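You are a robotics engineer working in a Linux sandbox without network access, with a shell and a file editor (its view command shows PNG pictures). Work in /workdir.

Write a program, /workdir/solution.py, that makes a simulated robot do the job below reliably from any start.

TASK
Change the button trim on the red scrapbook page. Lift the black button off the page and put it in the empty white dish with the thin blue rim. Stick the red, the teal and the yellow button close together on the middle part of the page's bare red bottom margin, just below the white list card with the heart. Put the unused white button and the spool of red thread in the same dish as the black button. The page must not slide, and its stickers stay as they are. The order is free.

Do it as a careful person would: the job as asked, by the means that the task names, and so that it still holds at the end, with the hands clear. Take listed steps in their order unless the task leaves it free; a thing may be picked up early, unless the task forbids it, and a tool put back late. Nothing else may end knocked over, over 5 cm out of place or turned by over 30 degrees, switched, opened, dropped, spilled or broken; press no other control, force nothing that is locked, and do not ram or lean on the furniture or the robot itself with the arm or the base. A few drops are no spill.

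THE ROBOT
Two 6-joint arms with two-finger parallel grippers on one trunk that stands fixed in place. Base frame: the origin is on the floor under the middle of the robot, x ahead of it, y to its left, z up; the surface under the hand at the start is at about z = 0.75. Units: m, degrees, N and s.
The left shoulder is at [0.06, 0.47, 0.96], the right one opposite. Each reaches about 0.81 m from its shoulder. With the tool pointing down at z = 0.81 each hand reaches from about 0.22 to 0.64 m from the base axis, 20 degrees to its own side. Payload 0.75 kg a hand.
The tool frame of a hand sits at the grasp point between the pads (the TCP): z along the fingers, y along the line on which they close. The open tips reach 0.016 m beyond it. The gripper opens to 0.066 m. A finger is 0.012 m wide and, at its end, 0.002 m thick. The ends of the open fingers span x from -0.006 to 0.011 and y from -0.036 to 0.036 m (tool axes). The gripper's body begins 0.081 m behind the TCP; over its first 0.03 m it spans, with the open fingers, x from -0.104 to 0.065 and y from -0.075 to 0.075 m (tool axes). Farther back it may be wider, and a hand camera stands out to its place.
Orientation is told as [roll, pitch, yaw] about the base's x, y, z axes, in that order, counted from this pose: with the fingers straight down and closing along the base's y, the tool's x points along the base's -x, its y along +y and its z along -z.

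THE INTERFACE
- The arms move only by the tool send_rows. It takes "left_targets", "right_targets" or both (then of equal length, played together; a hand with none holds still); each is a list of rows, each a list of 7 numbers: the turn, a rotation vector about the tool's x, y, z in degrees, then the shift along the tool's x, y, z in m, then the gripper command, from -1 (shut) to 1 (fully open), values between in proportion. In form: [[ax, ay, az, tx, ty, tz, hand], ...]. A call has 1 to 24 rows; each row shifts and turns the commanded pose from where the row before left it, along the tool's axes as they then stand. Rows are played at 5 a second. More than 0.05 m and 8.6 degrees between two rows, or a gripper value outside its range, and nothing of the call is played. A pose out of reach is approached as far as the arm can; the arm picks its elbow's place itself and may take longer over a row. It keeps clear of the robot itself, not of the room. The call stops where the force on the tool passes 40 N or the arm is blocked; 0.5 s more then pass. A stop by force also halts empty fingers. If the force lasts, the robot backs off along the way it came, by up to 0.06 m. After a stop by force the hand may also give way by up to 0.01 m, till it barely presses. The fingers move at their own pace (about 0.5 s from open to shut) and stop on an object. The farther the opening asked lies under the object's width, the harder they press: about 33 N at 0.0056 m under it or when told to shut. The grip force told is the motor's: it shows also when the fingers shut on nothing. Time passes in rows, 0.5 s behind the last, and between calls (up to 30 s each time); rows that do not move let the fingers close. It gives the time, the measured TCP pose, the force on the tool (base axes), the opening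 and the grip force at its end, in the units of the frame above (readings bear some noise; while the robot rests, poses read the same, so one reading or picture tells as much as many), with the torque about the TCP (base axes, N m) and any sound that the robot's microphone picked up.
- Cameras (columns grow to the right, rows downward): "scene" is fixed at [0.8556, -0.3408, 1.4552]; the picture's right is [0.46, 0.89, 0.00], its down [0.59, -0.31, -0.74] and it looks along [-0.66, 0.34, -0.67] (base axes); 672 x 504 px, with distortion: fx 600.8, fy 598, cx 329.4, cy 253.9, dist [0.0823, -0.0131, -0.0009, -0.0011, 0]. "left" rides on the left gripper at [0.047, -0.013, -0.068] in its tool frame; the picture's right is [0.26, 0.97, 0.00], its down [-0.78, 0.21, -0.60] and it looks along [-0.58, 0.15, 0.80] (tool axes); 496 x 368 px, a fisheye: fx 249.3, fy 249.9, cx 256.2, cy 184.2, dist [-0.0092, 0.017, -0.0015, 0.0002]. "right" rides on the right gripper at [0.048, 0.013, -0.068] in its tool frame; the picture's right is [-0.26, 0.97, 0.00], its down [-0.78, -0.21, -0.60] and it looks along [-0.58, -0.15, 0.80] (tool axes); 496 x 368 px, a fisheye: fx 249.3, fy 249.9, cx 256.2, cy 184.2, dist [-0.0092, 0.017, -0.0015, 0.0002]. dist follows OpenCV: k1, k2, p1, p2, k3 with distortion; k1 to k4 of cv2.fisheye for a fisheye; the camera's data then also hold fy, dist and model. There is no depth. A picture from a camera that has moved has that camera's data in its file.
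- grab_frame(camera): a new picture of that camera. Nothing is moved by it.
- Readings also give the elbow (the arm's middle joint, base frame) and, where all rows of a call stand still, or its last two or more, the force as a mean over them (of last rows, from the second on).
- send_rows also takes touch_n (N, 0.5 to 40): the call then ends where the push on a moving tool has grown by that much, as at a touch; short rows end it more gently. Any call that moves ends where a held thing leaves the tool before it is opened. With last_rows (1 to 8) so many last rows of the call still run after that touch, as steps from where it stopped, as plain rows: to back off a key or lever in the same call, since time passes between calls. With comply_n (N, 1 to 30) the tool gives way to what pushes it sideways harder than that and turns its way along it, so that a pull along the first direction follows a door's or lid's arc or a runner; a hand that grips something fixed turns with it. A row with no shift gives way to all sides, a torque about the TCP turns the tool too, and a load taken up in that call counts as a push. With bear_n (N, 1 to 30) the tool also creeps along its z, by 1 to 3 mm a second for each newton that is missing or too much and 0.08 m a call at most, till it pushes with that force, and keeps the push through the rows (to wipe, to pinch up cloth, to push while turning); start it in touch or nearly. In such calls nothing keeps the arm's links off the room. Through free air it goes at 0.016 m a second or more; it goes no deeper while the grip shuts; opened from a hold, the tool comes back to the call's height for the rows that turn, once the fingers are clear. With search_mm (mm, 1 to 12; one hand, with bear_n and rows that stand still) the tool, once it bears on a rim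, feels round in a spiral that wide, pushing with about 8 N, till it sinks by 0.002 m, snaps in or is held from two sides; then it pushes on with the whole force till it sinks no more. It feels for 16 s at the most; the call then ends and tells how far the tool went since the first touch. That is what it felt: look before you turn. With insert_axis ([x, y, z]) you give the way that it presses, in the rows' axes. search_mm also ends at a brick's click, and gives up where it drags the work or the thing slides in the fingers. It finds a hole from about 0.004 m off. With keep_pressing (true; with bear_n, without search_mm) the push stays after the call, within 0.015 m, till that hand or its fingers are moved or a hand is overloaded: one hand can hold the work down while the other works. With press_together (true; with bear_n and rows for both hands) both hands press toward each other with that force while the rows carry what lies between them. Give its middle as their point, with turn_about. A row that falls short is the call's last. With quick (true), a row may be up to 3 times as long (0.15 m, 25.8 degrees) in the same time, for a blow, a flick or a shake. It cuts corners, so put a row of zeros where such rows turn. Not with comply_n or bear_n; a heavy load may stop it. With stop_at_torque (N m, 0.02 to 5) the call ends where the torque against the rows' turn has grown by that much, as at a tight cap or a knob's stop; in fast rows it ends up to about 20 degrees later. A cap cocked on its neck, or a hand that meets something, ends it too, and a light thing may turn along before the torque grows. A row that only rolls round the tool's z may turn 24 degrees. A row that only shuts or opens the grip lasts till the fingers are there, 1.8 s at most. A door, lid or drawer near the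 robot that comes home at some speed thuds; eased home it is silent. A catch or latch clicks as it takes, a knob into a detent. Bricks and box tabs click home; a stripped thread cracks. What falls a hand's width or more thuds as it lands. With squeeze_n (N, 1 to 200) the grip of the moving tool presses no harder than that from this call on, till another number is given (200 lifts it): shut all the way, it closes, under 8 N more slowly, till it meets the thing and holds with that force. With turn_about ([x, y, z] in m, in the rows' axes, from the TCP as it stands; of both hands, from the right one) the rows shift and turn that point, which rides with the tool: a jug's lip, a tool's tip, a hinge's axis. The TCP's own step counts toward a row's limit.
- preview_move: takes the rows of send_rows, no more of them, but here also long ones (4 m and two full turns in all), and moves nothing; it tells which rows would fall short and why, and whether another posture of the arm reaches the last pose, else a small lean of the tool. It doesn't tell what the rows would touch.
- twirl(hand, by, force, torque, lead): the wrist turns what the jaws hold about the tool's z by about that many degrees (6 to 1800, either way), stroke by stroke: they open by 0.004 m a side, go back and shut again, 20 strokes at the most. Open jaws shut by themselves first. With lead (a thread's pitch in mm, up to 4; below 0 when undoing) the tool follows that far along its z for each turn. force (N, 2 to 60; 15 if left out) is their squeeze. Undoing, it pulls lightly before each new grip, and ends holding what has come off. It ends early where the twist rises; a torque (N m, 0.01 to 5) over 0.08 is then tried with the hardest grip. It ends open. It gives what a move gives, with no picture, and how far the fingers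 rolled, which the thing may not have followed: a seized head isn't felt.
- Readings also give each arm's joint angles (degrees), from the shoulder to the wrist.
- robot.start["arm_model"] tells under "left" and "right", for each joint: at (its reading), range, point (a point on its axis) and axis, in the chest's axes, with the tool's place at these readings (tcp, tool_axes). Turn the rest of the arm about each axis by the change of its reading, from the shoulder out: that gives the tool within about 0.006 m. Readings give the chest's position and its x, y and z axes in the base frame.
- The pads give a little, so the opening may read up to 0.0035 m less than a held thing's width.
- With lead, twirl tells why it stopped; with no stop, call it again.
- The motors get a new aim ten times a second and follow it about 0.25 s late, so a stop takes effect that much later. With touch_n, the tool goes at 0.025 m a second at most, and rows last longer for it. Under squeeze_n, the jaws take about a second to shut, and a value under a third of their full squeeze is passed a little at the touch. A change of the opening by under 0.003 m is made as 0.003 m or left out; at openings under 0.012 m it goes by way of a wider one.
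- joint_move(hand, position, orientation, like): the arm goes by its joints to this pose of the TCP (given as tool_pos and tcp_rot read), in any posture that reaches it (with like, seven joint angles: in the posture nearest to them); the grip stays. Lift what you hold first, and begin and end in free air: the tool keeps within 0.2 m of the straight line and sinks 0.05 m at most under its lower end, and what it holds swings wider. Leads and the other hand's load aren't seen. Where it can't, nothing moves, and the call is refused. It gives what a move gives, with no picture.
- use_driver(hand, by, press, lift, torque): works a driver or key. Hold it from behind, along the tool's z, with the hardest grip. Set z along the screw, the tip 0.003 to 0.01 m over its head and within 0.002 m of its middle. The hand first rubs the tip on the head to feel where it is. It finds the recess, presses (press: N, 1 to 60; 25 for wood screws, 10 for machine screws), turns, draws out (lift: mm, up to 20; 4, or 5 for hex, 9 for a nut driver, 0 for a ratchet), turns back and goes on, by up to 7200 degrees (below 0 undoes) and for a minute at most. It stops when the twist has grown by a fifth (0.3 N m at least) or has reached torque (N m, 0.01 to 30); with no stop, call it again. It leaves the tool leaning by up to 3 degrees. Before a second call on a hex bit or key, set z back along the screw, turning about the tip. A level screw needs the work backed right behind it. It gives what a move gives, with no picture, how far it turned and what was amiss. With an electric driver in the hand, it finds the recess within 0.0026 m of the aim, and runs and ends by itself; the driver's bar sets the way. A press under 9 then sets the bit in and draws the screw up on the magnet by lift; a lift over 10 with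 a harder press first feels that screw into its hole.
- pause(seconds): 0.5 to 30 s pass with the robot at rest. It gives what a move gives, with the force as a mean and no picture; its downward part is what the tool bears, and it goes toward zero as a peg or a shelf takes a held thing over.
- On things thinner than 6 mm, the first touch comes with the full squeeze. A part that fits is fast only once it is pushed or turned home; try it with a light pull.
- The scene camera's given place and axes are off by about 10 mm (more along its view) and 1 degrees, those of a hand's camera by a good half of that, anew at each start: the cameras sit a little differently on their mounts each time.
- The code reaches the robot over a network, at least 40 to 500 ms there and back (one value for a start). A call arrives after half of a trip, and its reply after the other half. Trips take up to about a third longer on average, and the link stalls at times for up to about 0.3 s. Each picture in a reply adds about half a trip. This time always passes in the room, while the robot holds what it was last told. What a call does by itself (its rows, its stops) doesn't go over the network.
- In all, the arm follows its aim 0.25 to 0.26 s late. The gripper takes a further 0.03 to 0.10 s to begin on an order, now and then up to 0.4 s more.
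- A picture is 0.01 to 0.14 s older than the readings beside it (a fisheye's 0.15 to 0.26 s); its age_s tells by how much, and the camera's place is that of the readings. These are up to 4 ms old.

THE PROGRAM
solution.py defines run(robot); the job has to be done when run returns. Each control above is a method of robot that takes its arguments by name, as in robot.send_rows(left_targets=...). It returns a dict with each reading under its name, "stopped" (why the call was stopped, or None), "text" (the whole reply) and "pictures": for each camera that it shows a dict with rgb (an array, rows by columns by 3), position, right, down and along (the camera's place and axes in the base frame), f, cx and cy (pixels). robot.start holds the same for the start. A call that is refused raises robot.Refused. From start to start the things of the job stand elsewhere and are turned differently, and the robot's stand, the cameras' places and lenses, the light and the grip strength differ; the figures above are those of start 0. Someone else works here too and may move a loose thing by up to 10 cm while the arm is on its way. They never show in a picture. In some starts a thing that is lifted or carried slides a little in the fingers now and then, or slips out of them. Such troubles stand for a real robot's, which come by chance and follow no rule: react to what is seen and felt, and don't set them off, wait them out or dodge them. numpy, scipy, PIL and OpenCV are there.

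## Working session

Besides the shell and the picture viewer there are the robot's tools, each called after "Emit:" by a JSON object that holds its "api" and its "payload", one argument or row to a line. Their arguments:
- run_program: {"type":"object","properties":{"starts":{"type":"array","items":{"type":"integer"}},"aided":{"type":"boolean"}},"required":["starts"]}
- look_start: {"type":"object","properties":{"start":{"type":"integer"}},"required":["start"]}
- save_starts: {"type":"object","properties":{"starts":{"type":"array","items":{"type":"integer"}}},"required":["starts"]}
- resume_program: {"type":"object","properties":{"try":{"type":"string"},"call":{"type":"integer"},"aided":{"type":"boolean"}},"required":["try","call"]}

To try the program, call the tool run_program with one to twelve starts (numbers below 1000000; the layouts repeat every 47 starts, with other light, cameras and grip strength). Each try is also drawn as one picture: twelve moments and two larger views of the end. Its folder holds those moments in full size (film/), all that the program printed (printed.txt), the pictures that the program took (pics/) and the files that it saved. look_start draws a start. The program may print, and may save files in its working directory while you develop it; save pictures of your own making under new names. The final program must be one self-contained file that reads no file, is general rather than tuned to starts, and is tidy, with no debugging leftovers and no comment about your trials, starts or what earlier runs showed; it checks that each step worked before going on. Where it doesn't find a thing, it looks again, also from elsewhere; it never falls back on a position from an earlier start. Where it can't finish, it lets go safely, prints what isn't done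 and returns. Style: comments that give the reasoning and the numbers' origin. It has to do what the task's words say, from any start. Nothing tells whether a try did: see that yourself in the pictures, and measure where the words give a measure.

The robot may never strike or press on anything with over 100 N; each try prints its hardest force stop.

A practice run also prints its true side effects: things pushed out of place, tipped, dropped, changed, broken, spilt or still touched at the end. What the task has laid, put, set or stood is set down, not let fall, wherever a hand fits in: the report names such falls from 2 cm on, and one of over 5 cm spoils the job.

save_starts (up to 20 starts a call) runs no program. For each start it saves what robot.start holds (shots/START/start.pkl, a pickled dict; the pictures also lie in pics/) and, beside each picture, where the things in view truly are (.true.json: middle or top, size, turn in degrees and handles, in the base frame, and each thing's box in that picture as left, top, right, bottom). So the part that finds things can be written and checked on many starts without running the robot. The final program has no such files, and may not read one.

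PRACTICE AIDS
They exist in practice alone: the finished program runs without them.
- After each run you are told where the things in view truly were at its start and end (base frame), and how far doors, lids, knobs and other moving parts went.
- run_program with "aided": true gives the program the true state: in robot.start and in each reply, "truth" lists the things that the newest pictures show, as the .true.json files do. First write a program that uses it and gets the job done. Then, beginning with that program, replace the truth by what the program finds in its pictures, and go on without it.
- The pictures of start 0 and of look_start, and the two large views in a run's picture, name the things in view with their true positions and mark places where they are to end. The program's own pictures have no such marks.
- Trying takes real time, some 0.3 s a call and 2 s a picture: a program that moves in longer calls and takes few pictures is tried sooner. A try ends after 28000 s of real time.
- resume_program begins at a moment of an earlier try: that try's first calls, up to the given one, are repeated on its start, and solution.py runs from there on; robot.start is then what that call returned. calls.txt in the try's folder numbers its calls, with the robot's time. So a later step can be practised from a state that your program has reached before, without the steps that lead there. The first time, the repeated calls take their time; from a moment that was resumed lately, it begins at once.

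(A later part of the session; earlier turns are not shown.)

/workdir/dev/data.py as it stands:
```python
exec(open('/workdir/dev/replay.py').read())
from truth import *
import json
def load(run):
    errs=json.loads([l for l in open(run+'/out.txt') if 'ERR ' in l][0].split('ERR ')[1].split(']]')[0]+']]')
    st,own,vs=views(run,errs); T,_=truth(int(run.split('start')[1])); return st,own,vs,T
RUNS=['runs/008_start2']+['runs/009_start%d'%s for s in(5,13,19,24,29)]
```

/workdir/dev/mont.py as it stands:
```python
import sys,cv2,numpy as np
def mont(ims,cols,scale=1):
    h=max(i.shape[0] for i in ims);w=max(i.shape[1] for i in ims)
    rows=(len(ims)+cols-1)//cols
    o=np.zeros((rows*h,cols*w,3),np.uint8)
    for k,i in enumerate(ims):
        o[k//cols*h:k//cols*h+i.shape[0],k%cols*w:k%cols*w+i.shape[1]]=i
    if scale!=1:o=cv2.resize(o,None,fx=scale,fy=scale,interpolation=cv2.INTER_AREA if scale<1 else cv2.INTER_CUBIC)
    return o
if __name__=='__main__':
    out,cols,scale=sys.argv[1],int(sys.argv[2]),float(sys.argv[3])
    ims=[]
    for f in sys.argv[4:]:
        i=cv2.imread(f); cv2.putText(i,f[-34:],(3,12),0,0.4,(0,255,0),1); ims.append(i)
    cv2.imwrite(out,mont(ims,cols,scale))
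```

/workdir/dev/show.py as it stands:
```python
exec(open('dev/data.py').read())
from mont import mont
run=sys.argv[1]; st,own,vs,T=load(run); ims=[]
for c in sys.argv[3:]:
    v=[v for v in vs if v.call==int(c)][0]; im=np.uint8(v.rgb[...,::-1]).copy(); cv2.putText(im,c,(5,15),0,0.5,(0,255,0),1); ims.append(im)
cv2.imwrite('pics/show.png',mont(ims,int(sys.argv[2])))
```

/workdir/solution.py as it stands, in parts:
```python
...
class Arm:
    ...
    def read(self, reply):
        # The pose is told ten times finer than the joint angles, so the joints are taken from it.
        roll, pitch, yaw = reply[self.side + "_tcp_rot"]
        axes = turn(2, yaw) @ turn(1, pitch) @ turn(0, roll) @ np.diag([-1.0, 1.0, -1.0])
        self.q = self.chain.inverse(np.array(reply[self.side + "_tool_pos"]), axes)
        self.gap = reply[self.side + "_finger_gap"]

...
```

Emit:
{"api": "run_program", "payload": {
  "starts": [18,6,10]
}}

```text
start 18: the program ran to its end; ended at 1010 s after 551 calls; force stops 0; side effects: none; picture: runs/027_start18/film.png
truly, at the start (base frame, m): self-adhesive button middle [0.571, 0.075, 0.754], turned -70.0 degrees; bead dish middle [0.352, 0.033, 0.762], turned 99.0 degrees; self-adhesive button middle [0.246, 0.098, 0.753], turned -5.0 degrees; page bottom margin top [0.518, 0.055, 0.75], turned -95.0 degrees; self-adhesive button middle [0.419, 0.259, 0.753], turned -82.0 degrees; self-adhesive button middle [0.373, -0.069, 0.753], turned 148.0 degrees; self-adhesive button middle [0.36, -0.195, 0.753], turned 7.0 degrees; thread spool middle [0.247, -0.034, 0.771], turned 64.0 degrees; ticket booth sticker middle [0.633, -0.081, 0.756], turned -90.0 degrees; long piece of twine middle [0.628, -0.03, 0.755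]; scrapbook page middle [0.646, 0.03, 0.752], turned -95.0 degrees; heart sticker middle [0.603, 0.05, 0.752], turned -90.0 degrees; short piece of twine middle [0.591, 0.087, 0.753]; film strip paper middle [0.543, 0.34, 0.75], its own corners [[0.516, 0.348, 0.75], [0.527, 0.316, 0.75], [0.57, 0.331, 0.75], [0.56, 0.364, 0.75]], 100% lying open; paper camera middle [0.543, 0.362, 0.752], its own corners [[0.525, 0.384, 0.752], [0.514, 0.358, 0.752], [0.561, 0.34, 0.752], [0.572, 0.365, 0.753]], 100% lying open; black paper offcut middle [0.516, 0.386, 0.75], its own corners [[0.475, 0.393, 0.75], [0.508, 0.351, 0.75], [0.554, 0.375, 0.75], [0.526, 0.427, 0.75]], 100% lying open
truly, at the end (base frame, m): self-adhesive button middle [0.368, 0.048, 0.76], turned -105.0 degrees; bead dish middle [0.352, 0.033, 0.762], turned 99.0 degrees; self-adhesive button middle [0.524, 0.083, 0.753], turned 16.0 degrees; page bottom margin top [0.519, 0.054, 0.75], turned -95.0 degrees; self-adhesive button middle [0.516, 0.026, 0.753], turned -91.0 degrees; self-adhesive button middle [0.52, 0.055, 0.753], turned 127.0 degrees; self-adhesive button middle [0.369, 0.023, 0.761], turned 35.0 degrees; thread spool middle [0.338, 0.041, 0.779], turned 70.0 degrees; paper word strip middle [0.51, 0.414, 0.751], its own corners [[0.508, 0.428, 0.751], [0.507, 0.4, 0.751], [0.512, 0.399, 0.751], [0.513, 0.428, 0.751]], 100% lying open; paper label middle [0.519, 0.408, 0.752], its own corners [[0.519, 0.422, 0.752], [0.514, 0.395, 0.752], [0.519, 0.393, 0.752], [0.524, 0.421, 0.752]], 100% lying open; black paper offcut middle [0.516, 0.386, 0.75], its own corners [[0.475, 0.393, 0.75], [0.508, 0.351, 0.75], [0.554, 0.375, 0.75], [0.526, 0.427, 0.75]], 100% lying open; small paper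 flag middle [0.524, 0.393, 0.752], its own corners [[0.52, 0.391, 0.752], [0.52, 0.389, 0.752], [0.528, 0.386, 0.752], [0.527, 0.407, 0.752]], 100% lying open; starry paper card middle [0.538, 0.426, 0.751], its own corners [[0.517, 0.461, 0.751], [0.512, 0.386, 0.751], [0.56, 0.391, 0.752], [0.562, 0.466, 0.752]], 100% lying open; white tape roll middle [0.544, 0.418, 0.757], turned -90.0 degrees; seat ticket middle [0.542, 0.411, 0.752], its own corners [[0.53, 0.433, 0.752], [0.535, 0.386, 0.752], [0.552, 0.389, 0.752], [0.551, 0.436, 0.752]], 100% lying open; paper ticket middle [0.545, 0.419, 0.752], its own corners [[0.526, 0.427, 0.752], [0.545, 0.397, 0.752], [0.564, 0.41, 0.753], [0.544, 0.44, 0.752]], 100% lying open
the red button is not held: the fingers are 0 mm apart
the red button is not held: the fingers are 0 mm apart
The job is done.

start 6: the program ran to its end; ended at 1061 s after 619 calls; force stops 1, the hardest at 40 N; side effects: none; picture: runs/027_start6/film.png
truly, at the start (base frame, m): self-adhesive button middle [0.571, 0.125, 0.754], turned -70.0 degrees; bead dish middle [0.306, 0.003, 0.762], turned 93.0 degrees; self-adhesive button middle [0.348, 0.351, 0.753], turned 151.0 degrees; page bottom margin top [0.518, 0.104, 0.75], turned -95.0 degrees; self-adhesive button middle [0.373, 0.269, 0.753], turned -77.0 degrees; self-adhesive button middle [0.425, 0.092, 0.753], turned -5.0 degrees; self-adhesive button middle [0.412, -0.08, 0.753], turned 70.0 degrees; thread spool middle [0.408, -0.168, 0.771], turned 30.0 degrees; short piece of twine middle [0.591, 0.137, 0.753]; film strip paper middle [0.543, 0.39, 0.75], its own corners [[0.516, 0.398, 0.75], [0.527, 0.366, 0.75], [0.57, 0.381, 0.75], [0.56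, 0.413, 0.75]], 100% lying open; heart sticker middle [0.603, 0.1, 0.752], turned -90.0 degrees; paper camera middle [0.543, 0.412, 0.752], its own corners [[0.525, 0.434, 0.752], [0.514, 0.408, 0.752], [0.561, 0.389, 0.752], [0.572, 0.415, 0.753]], 100% lying open; black paper offcut middle [0.516, 0.436, 0.75], its own corners [[0.475, 0.442, 0.75], [0.508, 0.401, 0.75], [0.554, 0.425, 0.75], [0.526, 0.477, 0.75]], 100% lying open; ticket booth sticker middle [0.633, -0.031, 0.756], turned -90.0 degrees; paper label middle [0.519, 0.458, 0.752], its own corners [[0.519, 0.472, 0.752], [0.514, 0.445, 0.752], [0.519, 0.443, 0.752], [0.524, 0.471, 0.752]], 100% lying open; brown tape roll middle [0.637, 0.336, 0.753], turned -90.0 degrees
truly, at the end (base frame, m): self-adhesive button middle [0.324, 0.017, 0.76], turned 82.0 degrees; bead dish middle [0.306, 0.003, 0.762], turned 93.0 degrees; self-adhesive button middle [0.523, 0.134, 0.753], turned 52.0 degrees; page bottom margin top [0.518, 0.104, 0.75], turned -95.0 degrees; self-adhesive button middle [0.515, 0.077, 0.753], turned -23.0 degrees; self-adhesive button middle [0.517, 0.106, 0.753], turned 71.0 degrees; self-adhesive button middle [0.318, -0.013, 0.761], turned 85.0 degrees; thread spool middle [0.296, 0.015, 0.779], turned 45.0 degrees; black paper offcut middle [0.516, 0.436, 0.75], its own corners [[0.475, 0.442, 0.75], [0.508, 0.401, 0.75], [0.554, 0.425, 0.75], [0.526, 0.477, 0.75]], 100% lying open; white tape roll middle [0.545, 0.468, 0.757], turned -90.0 degrees; paper camera middle [0.543, 0.412, 0.752], its own corners [[0.525, 0.434, 0.752], [0.514, 0.408, 0.752], [0.561, 0.389, 0.752], [0.572, 0.415, 0.753]], 100% lying open; card strip middle [0.53, -0.515, 0.75], turned -93.0 degrees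; paper clock face middle [0.545, 0.416, 0.751], its own corners [[0.531, 0.429, 0.751], [0.531, 0.401, 0.751], [0.56, 0.402, 0.752], [0.56, 0.431, 0.752]], 100% lying open; film strip paper middle [0.543, 0.39, 0.75], its own corners [[0.516, 0.398, 0.75], [0.527, 0.366, 0.75], [0.57, 0.381, 0.75], [0.56, 0.413, 0.75]], 100% lying open; paper pennant middle [0.546, 0.417, 0.752], its own corners [[0.533, 0.417, 0.752], [0.533, 0.415, 0.752], [0.564, 0.405, 0.753], [0.554, 0.431, 0.752]], 100% lying open; sheet of clear wrapping film middle [0.567, 0.455, 0.751], its own corners [[0.518, 0.533, 0.75], [0.499, 0.394, 0.75], [0.616, 0.375, 0.752], [0.634, 0.52, 0.753]], 100% lying open
truly, parts that move: punch lever turns from -14 (shut) to 0 (open) degrees: -14 at the start, -14 to -14 on the way, -14 at the end
the teal button is not where it seemed to be
the left hand was stopped in row 1 (left hand): the force on the tool passed its limit at 40 N (the readings are from after the stop); the commanded pose is now the measured one
the yellow button is not held: the fingers are 0 mm apart
the red button is not to be seen
the teal button does not show between the fingers
The job is done.

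start 10: the program ran to its end; ended at 1019 s after 552 calls; force stops 0; side effects: none; picture: runs/027_start10/film.png
truly, at the start (base frame, m): self-adhesive button middle [0.571, 0.125, 0.754], turned -70.0 degrees; bead dish middle [0.358, 0.075, 0.762], turned 141.0 degrees; self-adhesive button middle [0.227, 0.264, 0.753], turned -51.0 degrees; page bottom margin top [0.518, 0.104, 0.75], turned -95.0 degrees; self-adhesive button middle [0.328, 0.262, 0.753], turned -145.0 degrees; self-adhesive button middle [0.425, -0.034, 0.753], turned 174.0 degrees; self-adhesive button middle [0.361, -0.139, 0.753], turned 70.0 degrees; thread spool middle [0.223, -0.092, 0.771], turned -64.0 degrees; film strip paper middle [0.543, 0.39, 0.75], its own corners [[0.516, 0.398, 0.75], [0.527, 0.366, 0.75], [0.57, 0.381, 0.75], [0.56, 0.413, 0.75]], 100% lying open; black paper offcut middle [0.516, 0.436, 0.75], its own corners [[0.475, 0.442, 0.75], [0.508, 0.401, 0.75], [0.554, 0.425, 0.75], [0.526, 0.477, 0.75]], 100% lying open; paper camera middle [0.543, 0.412, 0.752], its own corners [[0.525, 0.434, 0.752], [0.514, 0.408, 0.752], [0.561, 0.389, 0.752], [0.572, 0.415, 0.753]], 100% lying open; paper label middle [0.519, 0.458, 0.752], its own corners [[0.519, 0.472, 0.752], [0.514, 0.445, 0.752], [0.519, 0.443, 0.752], [0.524, 0.471, 0.752]], 100% lying open; white tape roll middle [0.545, 0.468, 0.757], turned -90.0 degrees; seat ticket middle [0.542, 0.461, 0.752], its own corners [[0.53, 0.483, 0.752], [0.536, 0.436, 0.752], [0.552, 0.439, 0.752], [0.551, 0.486, 0.752]], 100% lying open; paper ticket middle [0.545, 0.469, 0.752], its own corners [[0.526, 0.477, 0.752], [0.546, 0.447, 0.752], [0.564, 0.46, 0.753], [0.544, 0.49, 0.752]],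 100% lying open; round paper tag middle [0.577, 0.429, 0.753], its own corners [[0.558, 0.448, 0.752], [0.558, 0.408, 0.753], [0.597, 0.41, 0.754], [0.597, 0.451, 0.753]], 100% lying open
truly, at the end (base frame, m): self-adhesive button middle [0.375, 0.09, 0.76], turned -10.0 degrees; bead dish middle [0.358, 0.075, 0.762], turned 141.0 degrees; self-adhesive button middle [0.521, 0.135, 0.753], turned -59.0 degrees; page bottom margin top [0.518, 0.104, 0.75], turned -95.0 degrees; self-adhesive button middle [0.516, 0.076, 0.753], turned 128.0 degrees; self-adhesive button middle [0.522, 0.104, 0.753], turned -120.0 degrees; self-adhesive button middle [0.373, 0.064, 0.762], turned 98.0 degrees; thread spool middle [0.346, 0.088, 0.779], turned -95.0 degrees; paper word strip middle [0.51, 0.464, 0.751], its own corners [[0.508, 0.478, 0.751], [0.507, 0.45, 0.751], [0.512, 0.449, 0.751], [0.513, 0.478, 0.751]], 100% lying open; black paper offcut middle [0.516, 0.436, 0.75], its own corners [[0.475, 0.442, 0.75], [0.508, 0.401, 0.75], [0.554, 0.425, 0.75], [0.526, 0.477, 0.75]], 100% lying open; paper label middle [0.519, 0.458, 0.752], its own corners [[0.519, 0.472, 0.752], [0.514, 0.445, 0.752], [0.519, 0.443, 0.752], [0.524, 0.471, 0.752]], 100% lying open; paper camera middle [0.543, 0.412, 0.752], its own corners [[0.525, 0.434, 0.752], [0.514, 0.408, 0.752], [0.561, 0.389, 0.752], [0.572, 0.415, 0.753]], 100% lying open; white tape roll middle [0.545, 0.468, 0.757], turned -90.0 degrees; starry paper card middle [0.538, 0.476, 0.751], its own corners [[0.517, 0.511, 0.751], [0.513, 0.436, 0.751], [0.56, 0.441, 0.752], [0.562, 0.516, 0.752]], 100% lying open; paper clock face middle [0.545, 0.416, 0.751], its own corners [[0.531, 0.429, 0.751], [0.531, 0.401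, 0.751], [0.56, 0.402, 0.752], [0.56, 0.431, 0.752]], 100% lying open; seat ticket middle [0.542, 0.461, 0.752], its own corners [[0.53, 0.483, 0.752], [0.536, 0.436, 0.752], [0.552, 0.439, 0.752], [0.551, 0.486, 0.752]], 100% lying open
truly, parts that move: punch lever turns from -14 (shut) to 0 (open) degrees: -14 at the start, -14 to -14 on the way, -14 at the end; punch ram slides from -1 (shut) to 14 (open) mm: 12.2 at the start, 12.2 to 12.2 on the way, 12.2 at the end
the red button has been moved
the teal button is not where it seemed to be
The job is done.
```

```bash
cd /workdir; for s in 18 6 10; do echo == $s; grep -E 'TURNED|PRINT|STOP|UPSET|STUCK|END' runs/027_start$s/out.txt | cut -c1-110; done; grep -A40 'yellow button is not held' runs/027_start6/out.txt | cut -c1-100 | head -5; grep -B60 'red button is not to be seen' runs/027_start6/out.txt | cut -c1-100
```

```text
== 18
  56   142 TURNED teal button (fallen was False)
  86   204 TURNED yellow button (fallen was False)
 115   263 TURNED red button (fallen was False)
 170   349 TURNED black button (fallen was False)
 170   349 UPSET DONE
 201   414 TURNED yellow button (fallen was True)
 243   487 STUCK yellow button at [514.8  54.8] uv [ -13.7 -130. ]
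 273   538    STOP stopped in row 9 (left hand): the held thing left the tool; the commanded pose is now the m
 273   538 PRINT the red button is not held: the fingers are 0 mm apart
 329   635 TURNED red button (fallen was True)
 361   692    STOP stopped in row 5 (left hand): the held thing left the tool; the commanded pose is now the m
 361   692 PRINT the red button is not held: the fingers are 0 mm apart
 374   713 STUCK red button at [519.8  83.1] uv [ -43.6 -127.4]
 400   762 TURNED teal button (fallen was True)
 441   826 STUCK teal button at [512.2  25.6] uv [  15.9 -130.6]
 551  1010 PRINT The job is done.
 551  1010 END cpu 55
== 6
  30    90 PRINT the teal button is not where it seemed to be
  59   141 TURNED teal button (fallen was False)
  88   192 TURNED yellow button (fallen was False)
 127   250 TURNED red button (fallen was False)
 154   292    STOP stopped in row 1 (left hand): the force on the tool passed its limit at 40 N (the readings 
 154   292 PRINT the left hand was stopped in row 1 (left hand): the force on the tool passed its limit at 40 
 187   349 TURNED black button (fallen was True)
 187   349 UPSET DONE
 205   385    STOP stopped in row 15 (left hand): the held thing left the tool; the commanded pose is now the 
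 205   385 PRINT the yellow button is not held: the fingers are 0 mm apart
 258   474 STUCK yellow button at [518.1 103.4] uv [ -14.1 -132. ]
 338   580 TURNED red button (fallen was True)
 383   659 PRINT the red button is not to be seen
 399   688 PRINT the teal button does not show between the fingers
 448   772 STUCK teal button at [516.3  74.3] uv [  15.2 -131.2]
 612  1044 STUCK red button at [524.5 131.7] uv [ -43.9 -127.9]
 619  1061 PRINT The job is done.
 619  1061 END cpu 79
== 10
  75   160 TURNED teal button (fallen was False)
 105   219 TURNED yellow button (fallen was False)
 109   234 PRINT the red button has been moved
 142   288 TURNED red button (fallen was False)
 169   334 TURNED black button (fallen was False)
 169   334 UPSET DONE
 200   398 TURNED yellow button (fallen was True)
 265   504 STUCK yellow button at [524.3 104. ] uv [ -12.4 -127. ]
 296   562 TURNED red button (fallen was True)
 342   643 STUCK red button at [524.  134.8] uv [ -43.5 -129.8]
 373   700 TURNED teal button (fallen was True)
 380   722 PRINT the teal button is not where it seemed to be
 439   840 STUCK teal button at [519.3  75.6] uv [  16.6 -129.3]
 552  1019 PRINT The job is done.
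 552  1019 END cpu 59
 205   385 PRINT the yellow button is not held: the fingers are 0 mm apart
 210   397   locate yellow button [401.2 -11. ] 0.07 n1
 210   397   locate yellow button [399.2  -5. ] 0.95 n1
 210   397   centre yellow button d[0.8 1.4] 0.90
 210   397 PLAN yellow button left tilt 32 relay None
 260   477   locate red button [399.5 161.5] 0.95 n1
 262   481   locate dish [308.   0.] 0.86 n1
 262   481   locate red button [399.9 159.9] 0.95 n1
 266   486   aim miss 0.7 h 11.2 q [-27.  46. 105. -85.  34. -46.]
 270   491   sink -1.1 tip [397.  159.5 751.4]
 277   499   aim miss 0.2 h 11.1 q [-27.  47. 105. -85.  34. -47.]
 281   504   sink -0.3 tip [397.4 160.  752.2]
 291   515   aim miss 0.8 h 11.8 q [-27.  47. 106. -86.  34. -46.]
 293   518   sink -0.7 tip [398.1 163.2 751.8]
 300   526   aim miss 0.1 h 11.0 q [-27.  46. 105. -85.  34. -46.]
 304   531   sink -1.0 tip [396.4 160.8 751.5]
 310   537   aim miss 0.8 h 13.9 q [-27.  47. 106. -85.  34. -47.]
 313   542   sink -0.6 tip [401.5 162.3 751.9]
 319   548   aim miss 0.4 h 14.0 q [-27.  47. 105. -85.  34. -47.]
 323   554   sink -0.8 tip [399.2 159.7 751.7]
 325   556   grip 0.0 -> 24.1 tip [399.9 159.3 752.4]
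 327   558 TOOK red button hold [-2.1 -0.   1.4]
 330   568   aim miss 0.4 h 19.0 q [ -36.   43.  102. -101.   39.  144.]
 333   573   sink 0.3 tip [372.9  79.6 762.2]
 334   574   grip 0.0 -> 24.5 tip [373.8  79.2 762.8]
 336   577   grip 37.0 -> 36.7 tip [370.6  94.7 759.5]
 338   580 TURNED red button (fallen was True)
 341   588   locate red button [489.5  27.5] 0.00 n1
 341   588   locate red button [313.5 105.5] 0.44 n1
 341   588   centre red button dNone 0.00
 343   592   locate red button [271.5  95.5] 0.01 n1
 343   592   locate red button [255.5 103.5] 0.39 n1
 343   592   centre red button dNone 0.00
 345   595   locate red button [305.5  81.5] 0.00 n1
 345   595   locate red button [305.5  91.5] 0.57 n1
 345   595   centre red button dNone 0.13
 345   595   centre red button dNone 0.00
 346   595   locate red button [497.5  29.5] 0.02 n1
 346   595   locate red button [ 405.5 -174.5] 0.50 n1
 349   600   locate red button [497.5  29.5] 0.03 n2
 349   600   locate red button [ 405.5 -174.5] 0.50 n2
 352   604   locate red button [497.5  29.5] 0.03 n3
 352   604   locate red button [ 405.5 -174.5] 0.49 n3
 355   609   locate red button [659.5 103.5] 0.06 n4
 355   609   locate red button [ 405.5 -174.5] 0.47 n4
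 358   614   locate red button [659.5 103.5] 0.03 n4
 358   614   locate red button [ 405.5 -174.5] 0.46 n4
 361   619   locate red button [659.5 103.5] 0.03 n4
 361   619   locate red button [ 405.5 -174.5] 0.47 n4
 365   628   locate red button [655.5 101.5] 0.06 n4
 365   628   locate red button [ 405.5 -172.5] 0.44 n4
 368   634   locate red button [669.5 -44.5] 0.03 n4
 368   634   locate red button [ 409.5 -168.5] 0.56 n4
 370   639   locate red button [ 271. -307.] 0.00 n1
 370   639   locate red button [ 271. -307.] 0.00 n1
 372   642   locate red button [ 407. -171.] 0.05 n1
 372   642   locate red button [ 271. -307.] 0.00 n1
 374   646   locate red button [503. -49.] 0.09 n1
 374   646   locate red button [ 271. -307.] 0.00 n1
 377   649   locate red button [499.5  21.5] 0.04 n4
 377   649   locate red button [523.5 231.5] 0.16 n4
 380   654   locate red button [495.5  21.5] 0.03 n4
 380   654   locate red button [523.5 231.5] 0.15 n4
 383   659   locate red button [667.5 -46.5] 0.02 n4
 383   659   locate red button [523.5 231.5] 0.17 n4
 383   659 PRINT the red button is not to be seen
```

```bash
cd /workdir; awk '$1>383 && $1<400 || $1>545' runs/027_start6/out.txt | grep -v -e 'dish \[' -e 'spool \[' | cut -c1-100 | head -60; python3 dev/show.py runs/027_start6 3 341 343 345
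```

```text
 385   664   locate teal button [426.5  -7.5] 0.95 n1
 385   664   centre teal button d[0.7 1.5] 0.87
 385   664 PLAN teal button left tilt 32 relay None
 388   676   locate teal button [425.7  -7.5] 0.95 n1
 388   676   centre teal button d[1.7 1.1] 0.85
 390   678   centre teal button d[6.7 1.7] 0.62
 395   684   aim miss 1.4 h 8.5 q [ -44.   30.   64.  -36.   36. -108.]
 398   688   sink 0.5 tip [435.6  -6.1 753. ]
 399   688   centre teal button dNone 0.12
 399   688 PRINT the teal button does not show between the fingers
 549   943   centre spool d[0.  0.6] 0.94
 550   944   aim miss 1.3 h 14.9 q [55. 42. 81. 44. 35. 96.]
 557   953   sink 0.8 tip [296.1  17.2 777.4]
 558   955   grip 42.0 -> 42.2 tip [295.7  16.3 777. ]
 561   959   centre spool d[1.4 0. ] 0.92
 563   961   centre spool d[0.8 1. ] 0.87
 563   961   locate black button [324.4  14.7] 0.94 n1
 563   961   centre black button d[-0.1 -0.3] 0.76
 563   961   locate white button [316.5 -14.7] 0.71 n1
 563   961   centre white button d[ 1.  -0.6] 0.92
 563   961   locate red button [331.5  51.5] 0.00 n1
 566   971   locate red button [293.5  -8.5] 0.00 n1
 566   971   locate red button [295.5  -8.5] 0.17 n1
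 566   971   centre red button dNone 0.00
 568   974   locate red button [231.5 -48.5] 0.00 n1
 568   974   locate red button [309.5  -2.5] 0.15 n1
 568   974   centre red button dNone 0.00
 570   978   locate red button [231.5 -48.5] 0.00 n1
 570   978   locate red button [301.5  -6.5] 0.07 n1
 570   978   centre red button dNone 0.00
 571   978   locate red button [497.5  29.5] 0.03 n1
 571   978   locate red button [379.5 -86.5] 0.62 n1
 574   988   locate red button [379. -89.] 0.95 n1
 574   988   centre red button d[-0.1  1.3] 0.88
 574   988   locate teal button [478.8  36.8] 0.00 n1
 574   988   centre teal button dNone 0.00
 577   997   locate teal button [514.8  74.8] 0.71 n1
 577   997   centre teal button d[ 1.3 -0.5] 0.86
 577   997   locate yellow button [518.1 101.4] 0.71 n1
 577   997   centre yellow button d[0.2 1.2] 0.90
 577   997 PLAN red button left tilt 32 relay None
 579  1001   locate red button [378.4 -88.2] 0.95 n1
 579  1001   centre red button d[0.9 0.5] 0.88
 581  1003   centre red button d[ 0.1 -0.1] 0.83
 582  1004   aim miss 0.1 h 16.4 q [ -55.   25.   53.  -26.   36. -130.]
 584  1008   sink -0.2 tip [379.5 -88.7 752.3]
 585  1008   centre red button d[-0.1 -0.3] 0.82
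 586  1010   grip 0.0 -> 23.8 tip [380.1 -89.3 753.3]
 591  1015 TOOK red button hold [-2.8  0.   2.1]
 593  1019   page 0.78 [647.8  76.2] 264.7
 595  1021   centre red button d[-0.1 -0.3] 0.74
 596  1022   aim miss 0.3 h 9.5 q [-25.  27.  56. -37.  58. -83.]
 599  1026   sink 0.5 tip [524.6 130.9 757.6]
 600  1027   grip 31.3 -> 30.9 tip [525.4 130.9 757.5]
 603  1030   locate red button [523.  132.2] 0.71 n1
 603  1030   centre red button d[ 1.7 -0.3] 0.88
 605  1033   locate red button [524.2 131.4] 0.71 n1
 605  1033   centre red button d[0.5 0.1] 0.88
 607  1036   aim miss 0.7 h 7.7 q [-26.  32.  67. -40.  44. -92.]
 608  1040   press dz -0.3 tip [525.2 131.6 755.5]
```

View /workdir/pics/show.png

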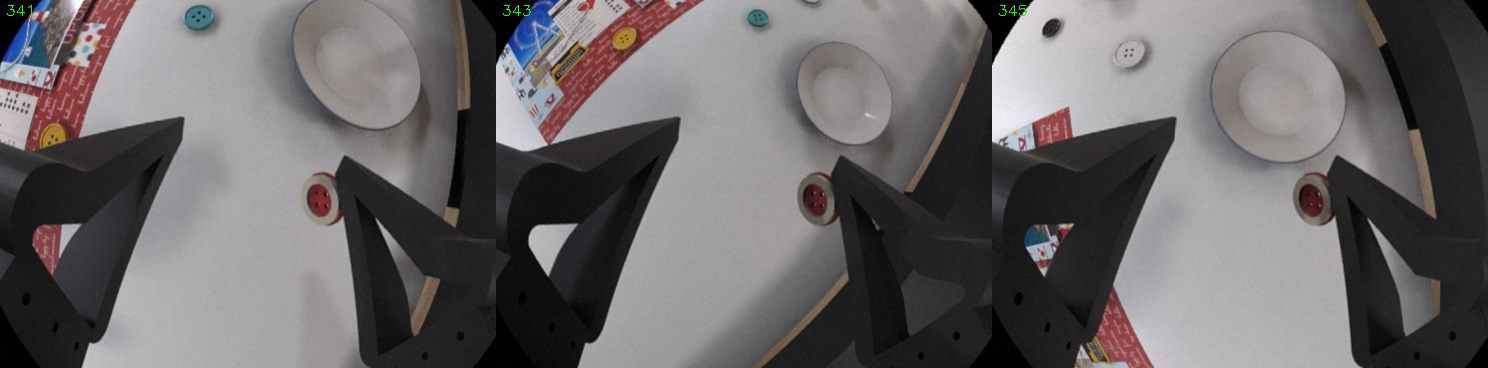

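```bash
cd /workdir; rm -rf src_bak3; cp -r src src_bak3; cat src/*.py dev/dbg.py > solution.py; python3 -c "exec(open('solution.py').read())"
```

```text
(no output)
```

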